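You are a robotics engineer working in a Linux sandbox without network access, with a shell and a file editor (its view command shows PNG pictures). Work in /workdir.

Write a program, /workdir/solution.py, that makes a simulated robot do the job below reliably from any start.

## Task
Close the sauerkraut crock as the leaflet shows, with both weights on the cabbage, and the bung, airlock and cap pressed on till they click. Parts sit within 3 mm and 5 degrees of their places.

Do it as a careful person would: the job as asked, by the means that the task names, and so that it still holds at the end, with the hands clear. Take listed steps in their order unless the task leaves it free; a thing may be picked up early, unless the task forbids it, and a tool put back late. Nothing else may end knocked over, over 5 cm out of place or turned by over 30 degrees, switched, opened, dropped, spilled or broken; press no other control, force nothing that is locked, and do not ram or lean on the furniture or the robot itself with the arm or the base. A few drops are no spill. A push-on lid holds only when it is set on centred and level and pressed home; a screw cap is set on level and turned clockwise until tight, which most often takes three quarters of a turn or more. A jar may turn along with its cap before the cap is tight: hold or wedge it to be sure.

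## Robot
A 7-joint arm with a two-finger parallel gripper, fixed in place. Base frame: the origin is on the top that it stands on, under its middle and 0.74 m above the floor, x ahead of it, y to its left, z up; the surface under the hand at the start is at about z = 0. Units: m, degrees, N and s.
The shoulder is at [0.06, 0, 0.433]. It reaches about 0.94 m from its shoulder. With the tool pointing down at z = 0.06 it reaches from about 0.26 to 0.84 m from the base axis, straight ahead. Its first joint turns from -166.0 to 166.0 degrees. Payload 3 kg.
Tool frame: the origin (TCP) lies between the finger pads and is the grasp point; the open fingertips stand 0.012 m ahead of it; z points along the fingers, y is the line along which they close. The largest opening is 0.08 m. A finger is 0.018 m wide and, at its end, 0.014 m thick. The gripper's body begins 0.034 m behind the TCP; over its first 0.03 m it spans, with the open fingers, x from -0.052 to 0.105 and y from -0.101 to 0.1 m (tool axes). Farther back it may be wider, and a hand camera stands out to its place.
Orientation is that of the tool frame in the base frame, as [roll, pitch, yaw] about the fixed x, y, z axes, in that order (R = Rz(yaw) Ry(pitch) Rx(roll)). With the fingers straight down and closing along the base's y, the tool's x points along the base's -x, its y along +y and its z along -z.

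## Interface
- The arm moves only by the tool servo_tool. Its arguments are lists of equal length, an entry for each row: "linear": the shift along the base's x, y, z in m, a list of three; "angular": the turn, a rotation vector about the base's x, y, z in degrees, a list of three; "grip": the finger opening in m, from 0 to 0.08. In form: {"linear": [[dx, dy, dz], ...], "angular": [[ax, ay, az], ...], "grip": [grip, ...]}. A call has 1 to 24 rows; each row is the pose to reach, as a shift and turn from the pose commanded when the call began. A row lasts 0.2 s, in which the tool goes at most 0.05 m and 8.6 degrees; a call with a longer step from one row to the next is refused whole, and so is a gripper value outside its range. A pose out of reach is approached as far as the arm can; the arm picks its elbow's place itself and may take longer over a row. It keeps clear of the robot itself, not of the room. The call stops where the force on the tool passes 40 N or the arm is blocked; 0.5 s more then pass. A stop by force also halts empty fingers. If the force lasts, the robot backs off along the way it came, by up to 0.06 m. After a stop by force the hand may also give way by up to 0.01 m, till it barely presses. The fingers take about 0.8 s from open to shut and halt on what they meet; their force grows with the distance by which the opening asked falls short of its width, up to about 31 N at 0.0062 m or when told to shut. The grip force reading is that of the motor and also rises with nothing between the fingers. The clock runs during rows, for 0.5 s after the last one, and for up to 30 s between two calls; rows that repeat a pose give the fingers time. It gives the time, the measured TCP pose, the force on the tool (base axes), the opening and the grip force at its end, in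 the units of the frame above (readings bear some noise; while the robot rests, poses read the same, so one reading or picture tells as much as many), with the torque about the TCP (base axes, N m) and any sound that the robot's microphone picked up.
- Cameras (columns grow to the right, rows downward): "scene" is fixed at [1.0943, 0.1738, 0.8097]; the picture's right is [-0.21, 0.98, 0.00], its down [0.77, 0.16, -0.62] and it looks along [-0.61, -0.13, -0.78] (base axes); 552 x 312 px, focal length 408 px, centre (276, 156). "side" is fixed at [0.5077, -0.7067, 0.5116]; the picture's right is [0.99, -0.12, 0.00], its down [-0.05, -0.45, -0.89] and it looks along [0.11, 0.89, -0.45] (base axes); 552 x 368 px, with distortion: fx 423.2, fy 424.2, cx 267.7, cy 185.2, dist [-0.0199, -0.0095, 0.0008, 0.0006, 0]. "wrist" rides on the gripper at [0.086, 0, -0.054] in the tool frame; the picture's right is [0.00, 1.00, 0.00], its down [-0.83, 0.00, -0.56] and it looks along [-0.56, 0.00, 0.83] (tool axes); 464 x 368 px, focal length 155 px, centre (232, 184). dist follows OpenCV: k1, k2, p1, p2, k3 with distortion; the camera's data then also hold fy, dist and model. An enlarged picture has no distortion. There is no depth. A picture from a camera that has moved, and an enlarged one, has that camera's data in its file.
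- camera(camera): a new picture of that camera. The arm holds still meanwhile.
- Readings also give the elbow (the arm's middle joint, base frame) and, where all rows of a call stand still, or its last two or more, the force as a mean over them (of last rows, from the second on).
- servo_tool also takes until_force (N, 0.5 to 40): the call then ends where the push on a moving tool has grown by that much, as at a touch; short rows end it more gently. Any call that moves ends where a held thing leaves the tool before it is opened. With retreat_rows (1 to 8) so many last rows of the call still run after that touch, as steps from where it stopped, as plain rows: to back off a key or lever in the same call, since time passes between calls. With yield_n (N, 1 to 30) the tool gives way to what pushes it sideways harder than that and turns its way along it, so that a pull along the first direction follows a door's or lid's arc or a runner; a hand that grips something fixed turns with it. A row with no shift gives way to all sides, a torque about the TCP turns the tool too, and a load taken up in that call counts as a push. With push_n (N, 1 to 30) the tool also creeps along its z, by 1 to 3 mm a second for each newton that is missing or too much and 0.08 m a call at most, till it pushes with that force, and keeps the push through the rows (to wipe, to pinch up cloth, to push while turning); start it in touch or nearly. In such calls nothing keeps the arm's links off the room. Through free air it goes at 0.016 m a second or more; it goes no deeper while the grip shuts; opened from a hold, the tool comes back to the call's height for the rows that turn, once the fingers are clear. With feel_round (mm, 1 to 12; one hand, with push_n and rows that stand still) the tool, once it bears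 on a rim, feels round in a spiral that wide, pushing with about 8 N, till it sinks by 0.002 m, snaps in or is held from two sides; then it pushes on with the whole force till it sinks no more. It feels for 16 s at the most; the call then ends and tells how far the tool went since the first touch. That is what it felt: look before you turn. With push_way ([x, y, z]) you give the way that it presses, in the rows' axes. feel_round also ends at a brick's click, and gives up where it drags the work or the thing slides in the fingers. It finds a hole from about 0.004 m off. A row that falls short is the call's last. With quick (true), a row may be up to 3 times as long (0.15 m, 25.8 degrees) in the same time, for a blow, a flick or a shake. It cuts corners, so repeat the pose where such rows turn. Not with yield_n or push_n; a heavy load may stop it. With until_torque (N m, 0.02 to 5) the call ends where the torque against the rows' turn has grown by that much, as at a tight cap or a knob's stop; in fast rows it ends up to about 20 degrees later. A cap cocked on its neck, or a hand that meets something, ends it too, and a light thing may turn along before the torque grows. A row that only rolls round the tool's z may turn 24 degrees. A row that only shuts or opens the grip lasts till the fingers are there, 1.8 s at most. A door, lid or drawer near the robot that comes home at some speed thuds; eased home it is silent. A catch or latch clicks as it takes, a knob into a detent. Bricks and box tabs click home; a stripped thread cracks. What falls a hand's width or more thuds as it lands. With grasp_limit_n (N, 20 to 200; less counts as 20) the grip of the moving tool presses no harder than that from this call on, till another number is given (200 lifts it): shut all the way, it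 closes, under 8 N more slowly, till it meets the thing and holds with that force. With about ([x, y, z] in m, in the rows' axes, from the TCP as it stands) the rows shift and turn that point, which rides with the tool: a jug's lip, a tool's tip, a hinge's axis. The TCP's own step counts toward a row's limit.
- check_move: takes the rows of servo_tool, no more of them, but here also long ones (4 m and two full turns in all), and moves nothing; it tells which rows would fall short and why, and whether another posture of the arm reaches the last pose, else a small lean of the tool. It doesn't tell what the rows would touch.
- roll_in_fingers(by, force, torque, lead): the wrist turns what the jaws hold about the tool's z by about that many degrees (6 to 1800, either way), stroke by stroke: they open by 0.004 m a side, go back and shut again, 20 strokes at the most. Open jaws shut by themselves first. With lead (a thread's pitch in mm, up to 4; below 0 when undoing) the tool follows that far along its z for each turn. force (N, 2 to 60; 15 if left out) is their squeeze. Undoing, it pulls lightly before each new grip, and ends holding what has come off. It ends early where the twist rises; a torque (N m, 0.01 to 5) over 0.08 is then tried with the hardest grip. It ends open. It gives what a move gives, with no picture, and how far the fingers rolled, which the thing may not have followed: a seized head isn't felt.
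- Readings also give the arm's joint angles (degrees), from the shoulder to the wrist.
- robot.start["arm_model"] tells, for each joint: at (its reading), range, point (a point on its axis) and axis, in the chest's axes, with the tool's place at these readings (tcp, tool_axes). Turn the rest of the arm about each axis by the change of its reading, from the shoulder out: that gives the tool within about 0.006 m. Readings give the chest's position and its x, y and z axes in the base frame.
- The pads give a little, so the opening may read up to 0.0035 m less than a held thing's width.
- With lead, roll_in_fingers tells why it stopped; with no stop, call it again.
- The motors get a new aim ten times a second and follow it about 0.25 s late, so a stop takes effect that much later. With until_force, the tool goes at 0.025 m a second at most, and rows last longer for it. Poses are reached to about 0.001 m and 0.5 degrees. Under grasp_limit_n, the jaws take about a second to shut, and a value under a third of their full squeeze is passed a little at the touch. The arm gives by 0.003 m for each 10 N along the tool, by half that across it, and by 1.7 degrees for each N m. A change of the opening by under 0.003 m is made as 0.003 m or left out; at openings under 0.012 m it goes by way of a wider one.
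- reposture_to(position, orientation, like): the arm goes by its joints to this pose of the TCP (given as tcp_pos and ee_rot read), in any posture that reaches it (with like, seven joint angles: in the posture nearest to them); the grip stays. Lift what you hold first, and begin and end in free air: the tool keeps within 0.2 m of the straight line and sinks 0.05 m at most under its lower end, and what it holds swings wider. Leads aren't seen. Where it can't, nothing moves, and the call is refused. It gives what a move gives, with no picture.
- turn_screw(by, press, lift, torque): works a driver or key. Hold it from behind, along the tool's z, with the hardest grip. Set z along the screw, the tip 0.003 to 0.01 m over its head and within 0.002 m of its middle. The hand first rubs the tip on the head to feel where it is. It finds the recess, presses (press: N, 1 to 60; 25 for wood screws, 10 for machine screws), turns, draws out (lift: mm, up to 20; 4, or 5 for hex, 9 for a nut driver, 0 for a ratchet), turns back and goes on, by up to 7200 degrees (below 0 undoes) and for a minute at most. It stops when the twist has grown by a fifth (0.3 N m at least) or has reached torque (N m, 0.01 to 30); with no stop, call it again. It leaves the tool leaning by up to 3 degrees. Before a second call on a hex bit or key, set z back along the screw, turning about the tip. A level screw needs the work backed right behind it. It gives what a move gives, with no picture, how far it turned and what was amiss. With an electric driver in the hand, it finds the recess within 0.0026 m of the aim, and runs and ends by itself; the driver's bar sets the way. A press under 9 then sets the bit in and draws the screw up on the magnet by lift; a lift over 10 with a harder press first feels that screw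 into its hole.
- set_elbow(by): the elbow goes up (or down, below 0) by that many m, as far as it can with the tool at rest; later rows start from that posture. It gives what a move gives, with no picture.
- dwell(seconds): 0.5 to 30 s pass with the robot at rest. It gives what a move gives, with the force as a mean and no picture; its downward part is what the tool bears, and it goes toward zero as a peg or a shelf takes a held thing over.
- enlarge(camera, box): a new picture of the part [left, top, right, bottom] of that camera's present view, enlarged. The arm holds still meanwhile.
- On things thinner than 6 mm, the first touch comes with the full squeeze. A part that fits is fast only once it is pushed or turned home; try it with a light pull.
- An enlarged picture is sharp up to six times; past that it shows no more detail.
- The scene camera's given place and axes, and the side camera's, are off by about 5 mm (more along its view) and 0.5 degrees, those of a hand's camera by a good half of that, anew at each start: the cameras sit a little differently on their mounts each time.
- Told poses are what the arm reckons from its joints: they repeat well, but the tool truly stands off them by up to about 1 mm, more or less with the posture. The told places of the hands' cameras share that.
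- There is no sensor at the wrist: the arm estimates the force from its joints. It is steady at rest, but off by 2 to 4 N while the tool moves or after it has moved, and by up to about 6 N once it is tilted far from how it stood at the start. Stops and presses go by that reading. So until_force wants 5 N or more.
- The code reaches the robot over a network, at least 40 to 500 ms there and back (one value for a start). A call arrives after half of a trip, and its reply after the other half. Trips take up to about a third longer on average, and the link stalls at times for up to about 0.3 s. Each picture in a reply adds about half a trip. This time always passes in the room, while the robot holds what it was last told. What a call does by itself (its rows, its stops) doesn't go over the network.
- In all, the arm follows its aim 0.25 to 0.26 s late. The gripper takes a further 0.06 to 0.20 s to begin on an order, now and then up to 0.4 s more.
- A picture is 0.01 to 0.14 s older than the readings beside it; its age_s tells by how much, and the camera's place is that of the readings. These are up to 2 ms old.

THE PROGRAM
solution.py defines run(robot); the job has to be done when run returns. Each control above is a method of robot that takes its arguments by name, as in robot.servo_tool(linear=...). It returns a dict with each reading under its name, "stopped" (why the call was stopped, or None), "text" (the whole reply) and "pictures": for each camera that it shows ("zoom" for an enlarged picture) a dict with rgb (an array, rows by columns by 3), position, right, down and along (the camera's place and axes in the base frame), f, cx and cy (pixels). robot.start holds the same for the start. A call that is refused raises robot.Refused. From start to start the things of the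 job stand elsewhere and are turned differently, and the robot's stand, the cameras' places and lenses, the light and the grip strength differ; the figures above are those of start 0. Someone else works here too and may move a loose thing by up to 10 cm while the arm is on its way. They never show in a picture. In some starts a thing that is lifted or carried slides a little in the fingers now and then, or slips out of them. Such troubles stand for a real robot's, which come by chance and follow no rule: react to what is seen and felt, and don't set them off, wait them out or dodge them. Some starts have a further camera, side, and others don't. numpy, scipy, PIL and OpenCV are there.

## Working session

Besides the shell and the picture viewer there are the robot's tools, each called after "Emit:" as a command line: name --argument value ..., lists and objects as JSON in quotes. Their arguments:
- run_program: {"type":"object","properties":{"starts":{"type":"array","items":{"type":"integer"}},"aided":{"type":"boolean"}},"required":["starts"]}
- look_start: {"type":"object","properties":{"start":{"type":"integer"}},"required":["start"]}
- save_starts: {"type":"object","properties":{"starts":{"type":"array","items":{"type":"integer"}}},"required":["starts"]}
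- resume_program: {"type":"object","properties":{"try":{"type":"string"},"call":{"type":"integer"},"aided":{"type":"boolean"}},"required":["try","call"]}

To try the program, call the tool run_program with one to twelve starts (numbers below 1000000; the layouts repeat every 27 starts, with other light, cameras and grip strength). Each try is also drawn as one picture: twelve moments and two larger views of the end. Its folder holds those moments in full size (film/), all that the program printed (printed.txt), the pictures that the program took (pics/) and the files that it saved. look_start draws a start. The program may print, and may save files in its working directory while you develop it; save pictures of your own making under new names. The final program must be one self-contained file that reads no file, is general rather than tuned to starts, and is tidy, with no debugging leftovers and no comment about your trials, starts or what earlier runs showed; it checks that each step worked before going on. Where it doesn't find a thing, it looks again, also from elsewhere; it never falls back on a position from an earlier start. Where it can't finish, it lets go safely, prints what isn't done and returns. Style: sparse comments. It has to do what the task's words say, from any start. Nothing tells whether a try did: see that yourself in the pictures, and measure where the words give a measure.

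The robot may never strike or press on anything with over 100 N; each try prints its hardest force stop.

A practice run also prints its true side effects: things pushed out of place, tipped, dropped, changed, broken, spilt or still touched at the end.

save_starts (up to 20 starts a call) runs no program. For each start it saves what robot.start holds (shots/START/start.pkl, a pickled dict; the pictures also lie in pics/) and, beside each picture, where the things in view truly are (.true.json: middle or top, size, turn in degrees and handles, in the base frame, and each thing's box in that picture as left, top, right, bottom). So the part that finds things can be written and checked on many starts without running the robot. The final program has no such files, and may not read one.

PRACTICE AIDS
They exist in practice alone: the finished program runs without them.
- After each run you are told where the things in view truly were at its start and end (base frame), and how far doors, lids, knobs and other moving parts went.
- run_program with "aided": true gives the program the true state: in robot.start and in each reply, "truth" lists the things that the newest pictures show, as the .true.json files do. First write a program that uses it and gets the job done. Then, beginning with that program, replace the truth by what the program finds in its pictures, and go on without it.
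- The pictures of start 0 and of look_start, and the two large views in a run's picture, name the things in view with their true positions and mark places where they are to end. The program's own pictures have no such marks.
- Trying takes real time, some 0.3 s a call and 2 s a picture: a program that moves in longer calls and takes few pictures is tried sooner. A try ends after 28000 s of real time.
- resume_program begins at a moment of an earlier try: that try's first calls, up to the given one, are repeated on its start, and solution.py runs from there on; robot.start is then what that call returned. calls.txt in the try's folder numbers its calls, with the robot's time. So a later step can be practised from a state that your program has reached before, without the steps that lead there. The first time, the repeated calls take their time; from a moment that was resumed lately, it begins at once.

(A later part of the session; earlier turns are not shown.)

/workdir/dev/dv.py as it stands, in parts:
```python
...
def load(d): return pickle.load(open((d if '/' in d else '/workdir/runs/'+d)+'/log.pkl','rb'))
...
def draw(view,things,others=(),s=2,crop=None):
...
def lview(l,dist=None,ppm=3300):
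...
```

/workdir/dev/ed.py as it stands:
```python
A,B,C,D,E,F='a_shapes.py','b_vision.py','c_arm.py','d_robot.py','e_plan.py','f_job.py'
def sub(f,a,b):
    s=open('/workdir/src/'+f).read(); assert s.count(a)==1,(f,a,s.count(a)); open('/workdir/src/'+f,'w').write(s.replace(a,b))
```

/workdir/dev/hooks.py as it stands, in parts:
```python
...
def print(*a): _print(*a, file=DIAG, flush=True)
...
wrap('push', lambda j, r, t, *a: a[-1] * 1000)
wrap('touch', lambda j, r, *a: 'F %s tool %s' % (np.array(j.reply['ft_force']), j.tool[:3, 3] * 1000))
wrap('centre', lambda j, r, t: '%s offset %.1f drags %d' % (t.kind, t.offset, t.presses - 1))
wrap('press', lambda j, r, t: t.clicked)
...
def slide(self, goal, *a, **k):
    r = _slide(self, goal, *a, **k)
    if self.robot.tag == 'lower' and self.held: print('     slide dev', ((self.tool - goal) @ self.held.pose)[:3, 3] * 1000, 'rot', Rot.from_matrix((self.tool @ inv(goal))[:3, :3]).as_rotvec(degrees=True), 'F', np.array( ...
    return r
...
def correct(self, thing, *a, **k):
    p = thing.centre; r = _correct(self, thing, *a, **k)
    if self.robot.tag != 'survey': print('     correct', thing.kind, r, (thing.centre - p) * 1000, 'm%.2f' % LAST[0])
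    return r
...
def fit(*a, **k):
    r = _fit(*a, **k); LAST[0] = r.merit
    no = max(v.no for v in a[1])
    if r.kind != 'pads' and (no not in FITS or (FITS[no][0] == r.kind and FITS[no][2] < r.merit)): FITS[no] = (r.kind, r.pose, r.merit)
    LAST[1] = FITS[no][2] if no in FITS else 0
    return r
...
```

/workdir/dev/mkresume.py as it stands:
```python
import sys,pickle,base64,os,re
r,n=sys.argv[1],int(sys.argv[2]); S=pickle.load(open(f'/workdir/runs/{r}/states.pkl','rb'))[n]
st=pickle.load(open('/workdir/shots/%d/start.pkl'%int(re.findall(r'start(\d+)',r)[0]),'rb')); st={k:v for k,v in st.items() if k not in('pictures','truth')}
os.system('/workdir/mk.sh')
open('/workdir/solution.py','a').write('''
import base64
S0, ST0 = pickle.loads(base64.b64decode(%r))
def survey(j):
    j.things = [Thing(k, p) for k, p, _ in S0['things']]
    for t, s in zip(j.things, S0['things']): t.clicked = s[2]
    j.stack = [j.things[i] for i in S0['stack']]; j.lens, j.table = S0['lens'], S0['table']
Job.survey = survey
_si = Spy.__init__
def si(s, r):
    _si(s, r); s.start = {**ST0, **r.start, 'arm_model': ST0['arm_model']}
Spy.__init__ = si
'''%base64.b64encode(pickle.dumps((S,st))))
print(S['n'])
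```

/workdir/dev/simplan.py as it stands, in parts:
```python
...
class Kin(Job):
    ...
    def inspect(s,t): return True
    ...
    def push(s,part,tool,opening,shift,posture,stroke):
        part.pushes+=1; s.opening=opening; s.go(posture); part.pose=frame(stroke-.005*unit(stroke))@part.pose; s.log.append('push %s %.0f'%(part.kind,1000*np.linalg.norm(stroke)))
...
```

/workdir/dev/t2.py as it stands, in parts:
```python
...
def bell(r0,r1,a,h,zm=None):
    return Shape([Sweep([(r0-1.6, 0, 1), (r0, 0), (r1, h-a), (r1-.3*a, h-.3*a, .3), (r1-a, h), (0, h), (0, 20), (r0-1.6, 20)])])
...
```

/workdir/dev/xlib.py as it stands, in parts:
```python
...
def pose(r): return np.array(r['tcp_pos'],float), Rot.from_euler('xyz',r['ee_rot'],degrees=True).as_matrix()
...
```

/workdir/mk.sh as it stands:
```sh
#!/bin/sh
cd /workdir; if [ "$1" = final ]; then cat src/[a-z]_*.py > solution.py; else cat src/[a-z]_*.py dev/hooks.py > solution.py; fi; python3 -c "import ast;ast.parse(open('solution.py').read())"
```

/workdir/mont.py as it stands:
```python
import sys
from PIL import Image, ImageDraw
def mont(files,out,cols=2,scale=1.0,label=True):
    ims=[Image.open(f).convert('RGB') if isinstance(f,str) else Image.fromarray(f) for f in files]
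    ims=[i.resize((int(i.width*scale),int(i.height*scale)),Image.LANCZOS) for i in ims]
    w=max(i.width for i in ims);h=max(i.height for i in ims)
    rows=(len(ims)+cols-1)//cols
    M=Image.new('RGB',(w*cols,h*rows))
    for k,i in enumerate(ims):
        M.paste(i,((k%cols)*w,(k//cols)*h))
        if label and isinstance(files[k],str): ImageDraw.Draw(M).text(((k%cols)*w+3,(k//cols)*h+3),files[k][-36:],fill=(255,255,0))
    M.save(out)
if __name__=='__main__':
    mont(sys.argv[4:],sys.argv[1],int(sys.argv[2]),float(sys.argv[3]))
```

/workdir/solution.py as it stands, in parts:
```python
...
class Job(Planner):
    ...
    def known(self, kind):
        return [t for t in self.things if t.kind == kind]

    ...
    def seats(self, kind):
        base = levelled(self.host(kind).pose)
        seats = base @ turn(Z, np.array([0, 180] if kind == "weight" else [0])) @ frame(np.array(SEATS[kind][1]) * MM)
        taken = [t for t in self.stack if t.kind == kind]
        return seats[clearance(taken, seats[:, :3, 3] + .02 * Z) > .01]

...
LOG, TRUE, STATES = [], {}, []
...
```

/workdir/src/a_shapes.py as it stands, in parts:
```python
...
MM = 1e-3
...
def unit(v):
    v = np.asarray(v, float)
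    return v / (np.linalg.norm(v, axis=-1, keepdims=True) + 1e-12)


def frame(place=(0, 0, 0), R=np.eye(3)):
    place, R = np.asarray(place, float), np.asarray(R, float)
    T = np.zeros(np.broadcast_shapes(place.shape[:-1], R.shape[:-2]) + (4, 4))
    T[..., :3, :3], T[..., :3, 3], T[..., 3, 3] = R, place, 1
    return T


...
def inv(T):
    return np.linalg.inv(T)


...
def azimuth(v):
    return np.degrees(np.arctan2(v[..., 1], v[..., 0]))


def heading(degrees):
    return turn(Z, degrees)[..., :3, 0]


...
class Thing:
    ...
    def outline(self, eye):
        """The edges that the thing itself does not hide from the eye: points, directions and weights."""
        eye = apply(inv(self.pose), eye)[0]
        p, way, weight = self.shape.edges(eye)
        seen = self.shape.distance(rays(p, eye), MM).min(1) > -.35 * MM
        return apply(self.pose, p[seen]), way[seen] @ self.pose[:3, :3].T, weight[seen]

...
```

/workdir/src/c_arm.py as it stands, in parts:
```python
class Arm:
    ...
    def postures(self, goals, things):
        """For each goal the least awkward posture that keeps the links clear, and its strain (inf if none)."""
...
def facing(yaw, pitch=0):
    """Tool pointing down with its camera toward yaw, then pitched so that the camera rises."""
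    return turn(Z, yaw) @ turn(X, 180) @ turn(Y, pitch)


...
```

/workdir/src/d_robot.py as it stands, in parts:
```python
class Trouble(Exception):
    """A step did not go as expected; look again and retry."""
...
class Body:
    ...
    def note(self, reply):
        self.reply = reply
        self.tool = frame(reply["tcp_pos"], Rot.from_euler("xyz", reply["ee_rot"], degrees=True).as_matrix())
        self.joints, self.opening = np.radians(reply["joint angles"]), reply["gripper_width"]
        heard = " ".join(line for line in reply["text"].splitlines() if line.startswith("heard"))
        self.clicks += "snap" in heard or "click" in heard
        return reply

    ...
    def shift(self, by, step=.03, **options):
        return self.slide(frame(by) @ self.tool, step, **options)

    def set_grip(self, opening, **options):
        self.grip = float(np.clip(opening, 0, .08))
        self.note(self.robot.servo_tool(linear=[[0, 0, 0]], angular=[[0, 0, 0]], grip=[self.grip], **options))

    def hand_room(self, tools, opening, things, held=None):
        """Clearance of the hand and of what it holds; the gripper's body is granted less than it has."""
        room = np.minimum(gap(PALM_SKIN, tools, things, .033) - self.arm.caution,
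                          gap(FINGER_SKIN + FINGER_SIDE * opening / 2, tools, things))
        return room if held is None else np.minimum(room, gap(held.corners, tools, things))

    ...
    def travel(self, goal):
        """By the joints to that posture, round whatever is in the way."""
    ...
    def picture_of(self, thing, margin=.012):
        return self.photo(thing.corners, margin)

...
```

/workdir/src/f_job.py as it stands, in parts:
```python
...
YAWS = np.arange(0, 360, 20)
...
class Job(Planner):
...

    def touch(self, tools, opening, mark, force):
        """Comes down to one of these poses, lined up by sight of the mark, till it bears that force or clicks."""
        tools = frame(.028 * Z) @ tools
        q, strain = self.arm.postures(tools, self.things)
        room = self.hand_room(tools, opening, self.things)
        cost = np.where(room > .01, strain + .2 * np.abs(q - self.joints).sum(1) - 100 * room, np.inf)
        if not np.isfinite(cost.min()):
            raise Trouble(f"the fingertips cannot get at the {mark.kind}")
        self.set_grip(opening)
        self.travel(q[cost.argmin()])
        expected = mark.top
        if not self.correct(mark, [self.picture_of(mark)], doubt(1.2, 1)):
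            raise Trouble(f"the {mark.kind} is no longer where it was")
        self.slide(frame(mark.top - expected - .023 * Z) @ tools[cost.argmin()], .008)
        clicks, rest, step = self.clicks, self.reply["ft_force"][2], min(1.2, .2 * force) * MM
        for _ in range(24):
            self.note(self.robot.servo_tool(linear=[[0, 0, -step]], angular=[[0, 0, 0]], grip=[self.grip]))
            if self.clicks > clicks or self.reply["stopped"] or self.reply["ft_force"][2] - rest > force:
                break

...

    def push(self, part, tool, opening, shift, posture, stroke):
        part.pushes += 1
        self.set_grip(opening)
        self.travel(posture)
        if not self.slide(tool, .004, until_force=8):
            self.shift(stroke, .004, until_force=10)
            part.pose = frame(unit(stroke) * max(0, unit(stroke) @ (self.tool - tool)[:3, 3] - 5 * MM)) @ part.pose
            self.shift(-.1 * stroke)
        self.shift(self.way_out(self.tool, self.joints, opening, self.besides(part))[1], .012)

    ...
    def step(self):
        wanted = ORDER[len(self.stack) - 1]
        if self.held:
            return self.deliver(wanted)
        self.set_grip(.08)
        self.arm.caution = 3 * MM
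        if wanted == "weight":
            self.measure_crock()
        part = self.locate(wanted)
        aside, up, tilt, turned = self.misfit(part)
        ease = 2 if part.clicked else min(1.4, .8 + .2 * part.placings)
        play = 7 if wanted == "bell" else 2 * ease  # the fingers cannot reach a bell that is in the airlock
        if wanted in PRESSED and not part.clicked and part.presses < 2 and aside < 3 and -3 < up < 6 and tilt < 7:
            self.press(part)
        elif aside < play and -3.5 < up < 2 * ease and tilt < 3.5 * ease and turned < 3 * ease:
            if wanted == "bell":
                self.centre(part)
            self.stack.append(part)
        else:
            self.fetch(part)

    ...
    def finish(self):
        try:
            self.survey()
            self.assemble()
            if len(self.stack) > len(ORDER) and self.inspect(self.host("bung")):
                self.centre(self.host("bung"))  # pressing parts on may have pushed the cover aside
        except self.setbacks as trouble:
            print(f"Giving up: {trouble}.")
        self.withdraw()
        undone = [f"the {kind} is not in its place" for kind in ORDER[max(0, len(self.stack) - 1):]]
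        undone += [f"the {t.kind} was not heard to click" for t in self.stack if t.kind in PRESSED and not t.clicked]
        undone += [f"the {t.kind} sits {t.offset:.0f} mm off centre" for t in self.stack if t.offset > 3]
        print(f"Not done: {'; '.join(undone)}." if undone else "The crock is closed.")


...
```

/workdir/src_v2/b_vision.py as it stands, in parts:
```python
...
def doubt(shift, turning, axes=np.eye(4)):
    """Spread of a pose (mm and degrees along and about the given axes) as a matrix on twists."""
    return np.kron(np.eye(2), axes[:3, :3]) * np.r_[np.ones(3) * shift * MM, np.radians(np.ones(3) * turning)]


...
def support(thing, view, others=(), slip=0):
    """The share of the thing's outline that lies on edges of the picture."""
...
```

```bash
cd /workdir; for s in 1081 21 24 5 11 13; do echo "== $s"; grep -E "BIAS|PHANTOM|centre:|Trying|Giving|Not done|closed|inspect: (True|False) (crock|bell c\[.* 19[0-9]\.)|cpu" runs/022_start$s/diag.txt | cut -c1-130; tac runs/022_start$s/diag.txt | sed '/inspect: True cap/q' | tac | grep -E "inspect|touch|correct" | cut -c1-130; done
```

```text
== 1081
  #29 p14 inspect: True crock c[319.8 458.3  58.4] az-83 tilt0.0 m0.71 err[-1.2  0.3  0.4] tilt0 [3s]
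  #61 p22 inspect: True crock c[320.  458.5  58.2] az-83 tilt0.1 m0.72 err[-1.   0.5  0.2] tilt0 [4s]
  #71 p26 inspect: True crock c[320.1 458.3  58.2] az-83 tilt0.1 m0.71 err[-0.9  0.3  0.2] tilt0 [3s]
Trying again: the weight is no longer where it was.
  #94 p33 inspect: True crock c[320.2 458.2  58.1] az-84 tilt0.1 m0.71 err[-0.8  0.2  0.1] tilt0 [4s]
  #133 p43 inspect: True crock c[320.1 458.4  58.1] az-84 tilt0.1 m0.70 err[-0.9  0.4  0.1] tilt0 [3s]
BIAS cover [-0.  1.  0.]
Trying again: the hand met something on its way to the airlock.
  #325 p88 inspect: False bell c[320.5 459.5 194.2] az-83 tilt0.0 m0.00 err[  31.5 -161.5  165.2] tilt0 [3s]
PHANTOM False 0.24171670633454137
  #330 p90 inspect: False bell c[320.5 459.5 194.2] az-83 tilt0.0 m0.00 err[  31.5 -161.5  165.2] tilt0 [2s]
PHANTOM False 0.2061951745756996
BIAS bell [-0.3  0.9  0. ]
  #357 p96 inspect: True bell c[321.4 458.  194.2] az7 tilt0.0 m0.66 err[-0.6 -0.   1.2] tilt0 [3s]
  #381 p99 inspect: True bell c[320.1 460.2 194. ] az7 tilt0.0 m0.65 err[-0.9  0.2  1. ] tilt0 [2s]
  #381 p99 centre: bell offset 0.5 drags 1 [4s]
Giving up: the cover is no longer where it was.
The crock is closed.
cpu 200 s, 246 MB
  #439 p111 inspect: True cap c[320.3 460.2 219. ] az-98 tilt0.0 m0.87 err[-0.7  1.2  0. ] tilt0 [6s]
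     correct airlock True [ 0.3 -0.   0. ] m0.43
  #445 p113 inspect: True cover c[320.  460.1 124.1] az36 tilt0.1 m0.83 err[-1.   1.1 -0.9] tilt0 [7s]
     correct crock False [0. 0. 0.] m0.45
     correct cover True [ 0.2 -0.3  0.2] m0.78
  #455 p114 touch: F [ 3.9 -4.2  5.3] tool [316.5 520.1 138.5] [1s]
  #466 p116 inspect: True cover c[320.1 460.2 124. ] az36 tilt0.1 m0.84 err[-0.9  1.2 -1. ] tilt0 [8s]
     correct crock True [ 0.2  0.1 -0.6] m0.57
     correct cover False [0. 0. 0.] m0.04
== 21
  #28 p14 inspect: True crock c[508.3 155.5  58.2] az-43 tilt0.0 m0.71 err[0.3 0.5 0.2] tilt0 [3s]
  #62 p22 inspect: True crock c[507.8 155.5  58.2] az-44 tilt0.1 m0.74 err[-0.2  0.5  0.2] tilt0 [4s]
  #73 p26 inspect: True crock c[507.9 155.6  58.2] az-44 tilt0.1 m0.73 err[-0.1  0.6  0.2] tilt0 [3s]
  #107 p34 inspect: True crock c[507.8 155.2  58.2] az-44 tilt0.1 m0.70 err[-0.2  0.2  0.2] tilt0 [3s]
BIAS cover [-1.  -0.3  0. ]
  #281 p73 inspect: False bell c[506.  155.1 194.1] az-134 tilt0.0 m0.00 err[   8.  -129.9  183.1] tilt90 [2s]
PHANTOM False 0.3561954055535903
  #285 p75 inspect: False bell c[506.  155.1 194.1] az-134 tilt0.0 m0.00 err[   8.  -129.9  183.1] tilt90 [2s]
PHANTOM False 0.22535933097909758
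BIAS bell [0.9 0.5 0. ]
  #316 p81 inspect: True bell c[507.7 156.8 194. ] az-134 tilt0.0 m0.55 err[-0.3 -0.2  1. ] tilt0 [2s]
  #340 p84 inspect: True bell c[506.6 154.8 194.4] az-134 tilt0.0 m0.58 err[ 0.6 -0.2  1.4] tilt0 [2s]
  #340 p84 centre: bell offset 0.2 drags 1 [4s]
  #402 p97 centre: cover offset 1.2 drags 0 [1s]
The crock is closed.
cpu 169 s, 225 MB
  #395 p95 inspect: True cap c[506.5 155.4 218.8] az16 tilt0.0 m0.86 err[ 0.5  0.4 -0.2] tilt0 [4s]
     correct airlock True [-0.1  0.1  0. ] m0.43
  #402 p97 inspect: True cover c[506.6 155.7 123.9] az106 tilt0.0 m0.80 err[ 0.6  0.7 -1.1] tilt0 [9s]
     correct crock False [0. 0. 0.] m0.50
== 24
  #29 p14 inspect: True crock c[325.1 408.   57.9] az-89 tilt0.1 m0.78 err[ 0.1  0.  -0.1] tilt0 [3s]
  #67 p23 inspect: True crock c[325.3 408.2  57.9] az-89 tilt0.1 m0.77 err[ 0.3  0.2 -0.1] tilt0 [4s]
  #78 p27 inspect: True crock c[325.2 408.2  58. ] az-89 tilt0.0 m0.77 err[0.2 0.2 0. ] tilt0 [3s]
  #112 p35 inspect: True crock c[324.9 408.2  57.9] az-88 tilt0.1 m0.81 err[-0.1  0.2 -0.1] tilt0 [3s]
BIAS cover [-0.8 -0.6  0. ]
  #295 p73 inspect: True bell c[332.1 408.1 193.6] az-133 tilt0.1 m0.43 err[ 54.1 -96.9 182.6] tilt90 [3s]
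PHANTOM True 0.4276941602039741
  #299 p75 inspect: False bell c[324.1 407.4 193.8] az-133 tilt0.0 m0.00 err[ 46.1 -97.6 182.8] tilt90 [2s]
PHANTOM False 0.3241909724798693
BIAS bell [-0.3  1.   0. ]
BIAS bell [ 0.4 -0.9  0. ]
  #359 p87 inspect: True bell c[325.4 404.7 194.1] az-148 tilt0.0 m0.72 err[ 0.4 -0.3  1.1] tilt0 [2s]
  #382 p90 inspect: True bell c[324.8 406.6 193.9] az-148 tilt0.0 m0.76 err[-0.2 -0.4  0.9] tilt0 [2s]
  #382 p90 centre: bell offset 1.0 drags 1 [4s]
  #528 p115 centre: cover offset 2.2 drags 4 [44s]
The crock is closed.
cpu 223 s, 246 MB
  #435 p101 inspect: True cap c[324.2 406.7 218.9] az-13 tilt0.0 m0.89 err[ 0.2 -0.3 -0.1] tilt0 [6s]
     correct airlock True [-0.1  0.1  0.2] m0.44
  #441 p103 inspect: True cover c[324.2 406.8 124.1] az91 tilt0.1 m0.87 err[ 0.2 -0.2 -0.9] tilt0 [9s]
     correct crock True [-0.  -0.1 -0.1] m0.71
     correct cover True [-0.  -0.2  0.3] m0.81
  #451 p104 touch: F [-2.3 -0.1  7.3] tool [353.6 459.2 137.9] [1s]
  #461 p106 inspect: True cover c[323.9 406.6 124.2] az91 tilt0.0 m0.86 err[-0.1 -0.4 -0.8] tilt0 [8s]
     correct crock True [-0.1  0.6 -0.7] m0.61
     correct cover True [0.4 0.  0.3] m0.82
  #474 p107 touch: F [-0.8  0.2  9.8] tool [348.2 462.4 137.6] [1s]
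  #484 p109 inspect: True cover c[323.9 406.7 124.2] az91 tilt0.0 m0.85 err[-0.1 -0.3 -0.8] tilt0 [7s]
     correct crock True [ 0.   0.  -0.3] m0.59
     correct cover True [0.2 0.  0.1] m0.80
  #496 p110 touch: F [ 0.2  1.4 10.1] tool [349.2 461.9 137.6] [1s]
  #506 p112 inspect: True cover c[323.9 406.8 124.5] az91 tilt0.0 m0.82 err[-0.1 -0.2 -0.5] tilt0 [10s]
     correct crock True [-0.1 -0.1  0.2] m0.61
     correct cover True [0.4 0.2 0. ] m0.75
  #518 p113 touch: F [-1.7 -1.7  9. ] tool [349.7 462.2 137.6] [1s]
  #528 p115 inspect: True cover c[324.1 406.9 124.3] az91 tilt0.0 m0.84 err[ 0.1 -0.1 -0.7] tilt0 [11s]
     correct crock True [ 0.2  0.  -0. ] m0.61
== 5
  #29 p14 inspect: True crock c[266.6 471.4  57.6] az8 tilt0.1 m0.76 err[-0.4 -0.6 -0.4] tilt0 [3s]
  #62 p22 inspect: True crock c[266.6 471.4  57.7] az8 tilt0.2 m0.79 err[-0.4 -0.6 -0.3] tilt0 [4s]
  #73 p26 inspect: True crock c[266.5 471.4  57.5] az8 tilt0.2 m0.78 err[-0.5 -0.6 -0.5] tilt0 [4s]
  #108 p34 inspect: True crock c[266.6 471.4  57.9] az8 tilt0.2 m0.76 err[-0.4 -0.6 -0.1] tilt0 [3s]
BIAS cover [-0.8 -0.6  0. ]
  #276 p72 inspect: False bell c[265.7 470.6 193.9] az-82 tilt0.0 m0.00 err[ -25.3 -139.4  164.9] tilt0 [2s]
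PHANTOM False 0.39517114824909766
  #280 p74 inspect: False bell c[265.7 470.6 193.9] az-82 tilt0.0 m0.00 err[ -25.3 -139.4  164.9] tilt0 [2s]
PHANTOM False 0.4085863922735806
BIAS bell [-0.6  0.8  0. ]
  #311 p81 inspect: True bell c[266.2 472.1 193.5] az38 tilt0.0 m0.57 err[-0.8 -0.9  0.5] tilt0 [3s]
  #311 p81 centre: bell offset 1.3 drags 0 [1s]
  #374 p94 centre: cover offset 1.1 drags 0 [1s]
The crock is closed.
cpu 160 s, 226 MB
  #367 p92 inspect: True cap c[265.6 472.  218.4] az23 tilt0.0 m0.90 err[-0.4  0.  -0.6] tilt0 [4s]
     correct airlock True [ 0.2 -0.1 -0. ] m0.43
  #374 p94 inspect: True cover c[265.7 471.5 123.7] az38 tilt0.2 m0.86 err[-0.3 -0.5 -1.3] tilt0 [6s]
     correct crock True [ 0.3 -0.   0.1] m0.67
== 11
  #29 p14 inspect: True crock c[343.9 453.6  58.1] az-85 tilt0.1 m0.77 err[-0.1  0.6  0.1] tilt0 [3s]
  #61 p22 inspect: True crock c[344.2 454.2  58.2] az-85 tilt0.1 m0.81 err[0.2 1.2 0.2] tilt0 [3s]
  #72 p26 inspect: True crock c[344.1 454.1  58.1] az-85 tilt0.2 m0.80 err[0.1 1.1 0.1] tilt0 [3s]
  #102 p34 inspect: True crock c[344.  454.2  57.9] az-86 tilt0.2 m0.79 err[-0.   1.2 -0.1] tilt0 [3s]
BIAS cover [0.4 0.9 0. ]
  #278 p75 inspect: False bell c[344.6 454.7 194.3] az-85 tilt0.0 m0.00 err[-107.4 -238.3  183.3] tilt90 [2s]
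PHANTOM False 0.2848101264115658
  #282 p77 inspect: False bell c[344.6 454.7 194.3] az-85 tilt0.0 m0.00 err[-107.4 -238.3  183.3] tilt90 [3s]
PHANTOM False 0.3746707491903024
BIAS bell [-1.  -0.1  0. ]
  #313 p84 inspect: True bell c[344.4 454.5 193.8] az-85 tilt0.0 m0.76 err[-0.6  0.5  0.8] tilt0 [2s]
  #313 p84 centre: bell offset 0.3 drags 0 [1s]
  #423 p103 centre: cover offset 0.7 drags 2 [21s]
The crock is closed.
cpu 197 s, 230 MB
  #377 p95 inspect: True cap c[344.3 455.5 218.9] az20 tilt0.0 m0.87 err[ 0.3  0.5 -0.1] tilt0 [6s]
     correct airlock True [-0.1 -0.  -0. ] m0.44
  #383 p97 inspect: True cover c[344.6 455.8 124.1] az34 tilt0.1 m0.85 err[ 0.6  0.8 -0.9] tilt0 [9s]
     correct crock True [0.1 0.6 0.1] m0.69
     correct cover True [-0.4 -0.6  0.3] m0.79
  #393 p98 touch: F [ 0.1 -4.7  8.9] tool [364.6 511.7 138. ] [1s]
  #402 p100 inspect: True cover c[344.2 455.7 124.2] az34 tilt0.1 m0.85 err[ 0.2  0.7 -0.8] tilt0 [9s]
     correct crock True [-0.1 -0.1 -0.2] m0.63
     correct cover True [ 0.  -0.8  0.1] m0.84
  #413 p101 touch: F [ 1.2 -2.2 14.9] tool [357.2 514.  138.2] [1s]
  #423 p103 inspect: True cover c[343.3 453.5 124.3] az34 tilt0.1 m0.85 err[ 0.3  0.5 -0.7] tilt0 [7s]
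     correct crock True [-0.1 -0.  -0. ] m0.65
== 13
  #29 p14 inspect: True crock c[253.2 453.   57.9] az-5 tilt0.1 m0.79 err[-0.8 -0.  -0.1] tilt0 [3s]
  #67 p24 inspect: True crock c[253.6 453.   58.1] az-4 tilt0.1 m0.78 err[-0.4  0.   0.1] tilt0 [4s]
  #76 p28 inspect: True crock c[253.7 453.3  58. ] az-4 tilt0.1 m0.78 err[-0.3  0.3  0. ] tilt0 [4s]
  #110 p36 inspect: True crock c[253.5 453.2  58. ] az-4 tilt0.1 m0.79 err[-0.5  0.2  0. ] tilt0 [3s]
BIAS cover [1.  0.3 0. ]
  #314 p84 inspect: False bell c[254.1 454.1 193.9] az-95 tilt0.0 m0.00 err[ -90.9 -297.9  182.9] tilt90 [3s]
PHANTOM False 0.40078722225665475
  #318 p86 inspect: False bell c[254.1 454.1 193.9] az-95 tilt0.0 m0.00 err[ -90.9 -297.9  182.9] tilt90 [3s]
PHANTOM False 0.4039012573352817
BIAS bell [-0.9  0.4  0. ]
BIAS bell [-0.4  0.9  0. ]
Trying again: the bell stopped 26 mm short of its place.
BIAS bell [ 0.6 -0.8  0. ]
Trying again: the bell stopped 25 mm short of its place.
BIAS bell [-0.2 -1.   0. ]
Trying again: the bell stopped 24 mm short of its place.
Trying again: the held thing left the tool; the commanded pose is now the measured one.
BIAS bell [ 0.7 -0.7  0. ]
  #467 p122 inspect: True bell c[255.9 452.  193.8] az-50 tilt0.0 m0.74 err[-0.1 -0.   0.8] tilt0 [3s]
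  #490 p125 inspect: True bell c[254.4 454.4 193.8] az-50 tilt0.0 m0.76 err[0.4 0.4 0.8] tilt0 [3s]
  #490 p125 centre: bell offset 0.4 drags 1 [5s]
Trying again: the cap stopped 5 mm short of its place.
Giving up: the cover is no longer where it was.
The crock is closed.
cpu 239 s, 273 MB
  #557 p139 inspect: True cap c[254.3 454.8 219. ] az-155 tilt0.0 m0.90 err[0.3 0.8 0. ] tilt0 [6s]
     correct airlock True [-0.1  0.1  0.1] m0.43
  #563 p141 inspect: True cover c[254.2 454.7 123.9] az41 tilt0.1 m0.87 err[ 0.2  0.7 -1.1] tilt0 [8s]
     correct crock True [ 0.4 -0.3  0.2] m0.72
     correct cover False [0. 0. 0.] m0.04
```

```bash
cd /workdir && cat /tmp/sp_before_a.txt /tmp/sp_before_b.txt | cut -c1-140 | awk '{print $1,$3,$4}' | tr '\n' ';'; pgrep -fa simplan
```

```text
0 ok 25s;1 ok 76s;2 ok 51s;3 ok 45s;4 ok 100s;5 ok 20s;6 ok 122s;7 ok 30s;8 ok 53s;9 ok 42s;10 ok 40s;11 ok 43s;12 ok 16s;13 ok 29s;14 ok 20s;15 ok 13s;16 ok 32s;17 ok 21s;18 ok 35s;19 ok 19s;20 ok 68s;21 ok 42s;22 ok 14s;23 ok 201s;24 ok 19s;25 ok 23s;26 ok 15s;27 ok 18s;28 ok 12s;29 ok 20s;30 ok 149s;31 ok 69s;32 ok 61s;33 ok 41s;34 ok 27s;35 ok 55s;36 ok 59s;37 ok 41s;38 ok 48s;39 ok 14s;40 ok 16s;41 FAIL 81s;42 ok 38s;43 ok 25s;44 ok 13s;45 ok 21s;46 ok 227s;47 ok 78s;
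```

```bash
cd /workdir/dev && export OMP_NUM_THREADS=1 && cat > e2.py <<'E'
from ed import *
s=open('/workdir/src/'+F).read()
a,b=s.index('    def touch(self'),s.index('    def push(self')
s=s[:a]+'''    def approach(self, tools, opening, mark):
        """Comes down to the handiest of these tool poses, lined up by sight of the mark."""
        above = frame(.024 * Z) @ tools
        q, strain = self.arm.postures(above, self.things)
        room = self.hand_room(above, opening, self.things)
        cost = np.where(room > .008, strain + .2 * np.abs(q - self.joints).sum(1) - 100 * room, np.inf)
        if not np.isfinite(cost.min()):
            raise Trouble(f"the fingertips cannot get at the {mark.kind}")
        self.set_grip(opening)
        self.travel(q[cost.argmin()])
        expected = mark.top
        if not self.correct(mark, [self.picture_of(mark)], doubt(1.2, 1)):
            raise Trouble(f"the {mark.kind} is no longer where it was")
        if self.slide(frame(mark.top - expected) @ tools[cost.argmin()], .008):
            raise Trouble(self.reply["stopped"])

    def bear_down(self, force, step):
        """Sinks step by step till the fingertips bear that force; tells whether something clicked before."""
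        clicks, rest = self.clicks, self.reply["ft_force"][2]
        for _ in range(24):
            self.note(self.robot.servo_tool(linear=[[0, 0, -step]], angular=[[0, 0, 0]], grip=[self.grip]))
            if self.clicks > clicks or self.reply["stopped"] or self.reply["ft_force"][2] - rest > force:
                break
        return self.clicks > clicks

    def press(self, part):
        self.approach(frame(part.top + .016 * Z) @ facing(YAWS), .022 if part.kind == "airlock" else 0, part)
        part.clicked, part.presses = self.bear_down(32, 1.2 * MM), part.presses + 1
        self.shift(.045 * Z, .012)

    def nudge_bell(self, bell, off):
        """Drags the bell back by that offset with one fingertip on its top; there is no room for two."""
        fingertip = frame((0, .027, .012))
        self.approach(frame(bell.top - .4 * off + .004 * Z) @ facing(YAWS) @ inv(fingertip), .04, self.host("bell"))
        self.bear_down(3, .6 * MM)
        self.shift(-off - .8 * MM * unit(off), .4 * MM)
        self.shift(3 * MM * Z, MM)

    def nudge_cover(self, cover, off):
        """Pushes the cover back by that offset with the shut fingertips against its edge."""
        yaws, corner, start = azimuth(off) + np.array([0, -20, 20]), frame((-.009, 0, .0095)), 3 * MM
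        spots = cover.pose[:3, 3] + .0105 * Z + heading(yaws) * (cover.shape.high[0] + start)
        self.approach(frame(spots) @ facing(yaws, -12) @ inv(corner), 0, cover)
        out = unit(self.tool[:3, 0] * (1, 1, 0))
        self.shift(-out * (start + off @ out), .4 * MM, until_force=7)
        self.shift(out * 2 * start, 2 * MM)

    def centre(self, part, nudge):
        """Brings a part that has play onto the axis of what it rests on."""
        host = self.host(part.kind)
        while True:
            self.correct(host, self.close_ups, doubt(1.5, .3))
            off = (part.top - host.top) * (1, 1, 0)
            part.offset, part.presses = np.linalg.norm(off) / MM, part.presses + 1
            if part.offset < 1.3 or part.presses > 3:
                return
            nudge(part, off)
            self.shift(.04 * Z, .008)
            self.set_grip(.08)
            part.pose = frame(-off) @ part.pose
            if not self.inspect(part):
                raise Trouble(f"the {part.kind} is not seen after centring it")

'''+s[b:]
open('/workdir/src/'+F,'w').write(s)
sub(F,'self.centre(part)\n','self.centre(part, self.nudge_bell)\n')
sub(F,'self.centre(self.host("bung"))  #','self.centre(self.host("bung"), self.nudge_cover)  #')
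E
python3 e2.py; sed -i "s/wrap('touch'/wrap('bear_down'/; s/wrap('centre', lambda j, r, t:/wrap('centre', lambda j, r, t, n:/" hooks.py
cd .. && python3 dev/mkresume.py 022_start24 8; python3 - <<'E'
import pickle
for n,S in enumerate(pickle.load(open('/workdir/runs/022_start24/states.pkl','rb'))): print(n,S['n'],len(S['stack']))
E
sed -n 430,442p runs/022_start24/calls.txt; (cd dev; python3 simplan.py 0:24 > /tmp/sp_after_a.txt 2>&1 & python3 simplan.py 24:48 > /tmp/sp_after_b.txt 2>&1 & sleep 3)
```

```text
0 35 1
1 83 2
2 123 3
3 165 4
4 222 5
5 299 6
6 327 6
7 388 7
430 747.6 s servo_tool
431 750.0 s reposture_to
432 750.2 s enlarge
433 752.7 s reposture_to
434 754.3 s reposture_to
435 754.5 s enlarge
436 762.1 s reposture_to
437 763.9 s reposture_to
438 764.1 s enlarge
439 767.1 s reposture_to
440 768.9 s reposture_to
441 769.1 s enlarge
442 781.4 s servo_toolTraceback (most recent call last):
  File "/workdir/dev/mkresume.py", line 2, in <module>
    r,n=sys.argv[1],int(sys.argv[2]); S=pickle.load(open(f'/workdir/runs/{r}/states.pkl','rb'))[n]
                                        ~~~~~~~~~~~~~~~~~~~~~~~~~~~~~~~~~~~~~~~~~~~~~~~~~~~~~~~^^^
IndexError: list index out of range
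```

```bash
cd /workdir && python3 dev/mkresume.py 022_start24 7 && cat >> solution.py <<'E'

def assemble(j):
    cap = j.known('cap')[0]; cap.pose = j.seats('cap')[0]; cap.clicked = True; j.stack.append(cap); cover = j.host('bung')
    def tr(s): print('TRUE', s, [(k, TRUE[k][0]['centre'][:2]) for k in ('crock', 'cover', 'airlock', 'bell') if k in TRUE])
    j.inspect(cover); tr('first')
    j.centre(cover, j.nudge_cover); tr('centred')
    for az in (20, 130, 260):
        cover.presses = 0
        j.nudge_cover(cover, heading(float(az)) * 2.2 * MM); j.shift(.04 * Z, .008); j.set_grip(.08); j.inspect(cover); tr('off %d' % az)
        j.centre(cover, j.nudge_cover); tr('centred')
Job.assemble = assemble
E
```

```text
388
```

Emit:
resume_program --try "022_start24" --call 434 --aided true

```text
start 24: the program ran to its end; ended at 1059 s after 130 calls; force stops 0; side effects: none; picture: runs/023_start24/film.png
truly, at the start (base frame, m): sauerkraut crock middle [0.325, 0.408, 0.058], turned 92.0 degrees; half moon weight middle [0.433, 0.121, 0.024], turned -30.0 degrees; half moon weight middle [0.41, 0.246, 0.024], turned 90.0 degrees; wooden crock cover middle [0.262, 0.2, 0.025], turned 90.0 degrees; airlock bell middle [0.278, 0.505, 0.011], turned 2.0 degrees; rubber bung middle [0.358, 0.569, 0.022], turned -177.0 degrees; clear airlock middle [0.448, 0.572, 0.018], turned 74.0 degrees; airlock dust cap middle [0.401, 0.664, 0.014], turned 117.0 degrees; crock lid board middle [0.33, 0.2, 0.004], turned 90.0 degrees; airlock board middle [0.35, 0.605, 0.014], turned 90.0 degrees
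truly, at the end (base frame, m): sauerkraut crock middle [0.325, 0.408, 0.058], turned 92.0 degrees; half moon weight middle [0.324, 0.44, 0.088], turned 91.0 degrees; half moon weight middle [0.326, 0.376, 0.088], turned -89.0 degrees; wooden crock cover middle [0.324, 0.407, 0.125], turned -179.0 degrees; airlock bell middle [0.325, 0.406, 0.193], turned 3.0 degrees; rubber bung middle [0.324, 0.407, 0.137], turned -176.0 degrees; clear airlock middle [0.324, 0.407, 0.177], turned 31.0 degrees; airlock dust cap middle [0.324, 0.407, 0.219], turned 99.0 degrees
```

```bash
cd /workdir && d=$(ls -d runs/02*_start24 | tail -1); echo $d; cut -c1-200 $d/diag.txt
```

```text
runs/023_start24
  #6 p2 inspect: True cover c[324.2 406.9 123.9] az91 tilt0.1 m0.88 err[ 0.2 -0.1 -1.1] tilt0 [8s]
TRUE first [('crock', [0.325, 0.408]), ('cover', [0.324, 0.407]), ('airlock', [0.324, 0.407]), ('bell', [0.325, 0.406])]
     correct crock True [ 0.  -0.1 -0.1] m0.67
     correct cover True [ 0.8 -0.   0.7] m0.84
  #22 p5 inspect: True cover c[325.4 408.5 124. ] az91 tilt0.1 m0.88 err[ 0.4  0.5 -1. ] tilt0 [8s]
     correct crock True [-0.1  0.1  0.1] m0.74
  #22 p5 centre: cover offset 0.3 drags 1 [11s]
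TRUE centred [('crock', [0.325, 0.408]), ('cover', [0.325, 0.408]), ('airlock', [0.325, 0.408]), ('bell', [0.326, 0.407])]
     correct cover True [-0.2 -0.1  0.8] m0.87
  #37 p8 inspect: True cover c[323.  408.5 124.1] az91 tilt0.1 m0.87 err[-0.   0.5 -0.9] tilt0 [10s]
TRUE off 20 [('crock', [0.325, 0.408]), ('cover', [0.323, 0.408]), ('airlock', [0.323, 0.408]), ('bell', [0.323, 0.407])]
     correct crock True [ 0.2 -0.1  0.1] m0.74
     correct cover True [ 0.5 -0.3  0.6] m0.89
  #53 p11 inspect: True cover c[326.  408.  123.9] az91 tilt0.1 m0.88 err[-0.  -0.  -1.1] tilt0 [7s]
     correct crock True [-0.3  0.1 -0.1] m0.62
  #53 p11 centre: cover offset 0.9 drags 1 [9s]
TRUE centred [('crock', [0.325, 0.408]), ('cover', [0.326, 0.408]), ('airlock', [0.326, 0.408]), ('bell', [0.326, 0.407])]
     correct cover True [ 0.3 -0.3  1. ] m0.85
  #70 p14 inspect: True cover c[327.3 406.9 123.9] az91 tilt0.1 m0.90 err[ 0.3 -0.1 -1.1] tilt0 [8s]
TRUE off 130 [('crock', [0.325, 0.408]), ('cover', [0.327, 0.407]), ('airlock', [0.327, 0.407]), ('bell', [0.328, 0.406])]
     correct crock True [-0.1 -0.2  0. ] m0.60
     correct cover True [-0.3  0.5  0.9] m0.86
  #88 p17 inspect: True cover c[325.3 409.  124.2] az91 tilt0.1 m0.83 err[ 0.3  0.  -0.8] tilt0 [8s]
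     correct crock True [0.4 0.1 0.1] m0.75
  #88 p17 centre: cover offset 1.0 drags 1 [10s]
TRUE centred [('crock', [0.325, 0.408]), ('cover', [0.325, 0.409]), ('airlock', [0.325, 0.409]), ('bell', [0.326, 0.408])]
     correct cover True [0.1 0.1 0.6] m0.88
  #104 p20 inspect: True cover c[325.2 410.5 123.4] az91 tilt0.0 m0.87 err[ 0.2 -0.5 -1.6] tilt0 [7s]
TRUE off 260 [('crock', [0.325, 0.408]), ('cover', [0.325, 0.411]), ('airlock', [0.325, 0.411]), ('bell', [0.326, 0.409])]
     correct crock True [-0.8 -0.  -0.5] m0.57
     correct cover True [-0.3 -0.5  1.5] m0.87
  #122 p23 inspect: True cover c[324.2 407.5 123.8] az91 tilt0.1 m0.88 err[ 0.2  0.5 -1.2] tilt0 [7s]
     correct crock True [0.5 0.1 0.2] m0.74
  #122 p23 centre: cover offset 1.0 drags 1 [9s]
TRUE centred [('crock', [0.325, 0.408]), ('cover', [0.324, 0.407]), ('airlock', [0.324, 0.407]), ('bell', [0.325, 0.406])]
  #129 p25 inspect: True cover c[324.3 407.7 124.2] az91 tilt0.1 m0.75 err[ 0.3  0.7 -0.8] tilt0 [10s]
     correct crock True [ 0.4  0.1 -0.1] m0.75
  #129 p25 centre: cover offset 1.2 drags 2 [1s]
The crock is closed.
cpu 87 s, 179 MB
```

```bash
cd /workdir/dev && export OMP_NUM_THREADS=1 && cat > cc.py <<'E'
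from dv import *
ims=[]
for r,p in (('022_start1081',113),('022_start21',97),('022_start5',94),('022_start24',106),('022_start11',100),('022_start13',141)):
    L=load(r); S=pickle.load(open(f'/workdir/runs/{r}/states.pkl','rb'))[-1]; W=[Thing(k,q) for k,q,_ in S['things']]
    crock=[t for t in W if t.kind=='crock'][0]; oth=[t for t in W if t is not crock]; V=[lview(L[p-2]),lview(L[p-1])]
    tr=[t for l in L[:p] for t in l['truth'] or [] if t['name']=='sauerkraut crock'][-1]['centre']
    for vs in (V,V[1:]):
        s=fit(crock,vs,doubt(1.5,.3) if len(vs)>1 else doubt((1.5,1.5,.4),.2),oth); print(r,len(vs),'%.2f'%s.merit,[(round(support(s,v,oth),2),len(v.outline(s,oth)[0])) for v in vs],(s.centre-tr)*1000,(s.top-crock.top)*1000)
        if len(vs)>1 and len(ims)<4: ims+=[draw(v,[s],oth,s=1) for v in V]
mont(ims,'/workdir/pics/m.png',4,.8)
E
python3 cc.py
```

```text
022_start1081 2 0.45 [(np.float64(0.37), 45), (np.float64(0.52), 126)] [-1.   -0.1  -0.26] [ 0.02 -0.32 -0.06]
022_start1081 1 0.52 [(np.float64(0.52), 127)] [-1.02 -0.15 -0.19] [-0.01 -0.38 -0.  ]
022_start21 2 0.49 [(np.float64(0.53), 55), (np.float64(0.46), 130)] [-0.36  0.45  0.37] [-0.19  0.15 -0.31]
022_start21 1 0.46 [(np.float64(0.46), 129)] [-0.4   0.47  0.67] [-0.23  0.17 -0.01]
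022_start5 2 0.68 [(np.float64(0.7), 45), (np.float64(0.63), 157)] [-0.39 -0.68 -0.24] [ 0.32 -0.07  0.06]
022_start5 1 0.64 [(np.float64(0.64), 157)] [-0.33 -0.64 -0.31] [ 0.35 -0.01 -0.01]
022_start24 2 0.62 [(np.float64(0.85), 44), (np.float64(0.4), 142)] [ 0.13  0.46 -0.07] [-0.02  0.12  0.03]
022_start24 1 0.40 [(np.float64(0.4), 142)] [ 0.2  0.5 -0.1] [ 0.04  0.15 -0.  ]
022_start11 2 0.63 [(np.float64(0.74), 58), (np.float64(0.51), 150)] [-0.05  1.01  0.69] [-0.01  0.42 -0.05]
022_start11 1 0.52 [(np.float64(0.52), 152)] [-0.05  0.88  0.74] [-0.02  0.32 -0.  ]
022_start13 2 0.73 [(np.float64(0.79), 42), (np.float64(0.67), 163)] [-0.65  0.04 -0.2 ] [ 0.4  -0.3   0.16]
022_start13 1 0.67 [(np.float64(0.67), 163)] [-0.61  0.03 -0.35] [ 0.43 -0.33  0.01]
```

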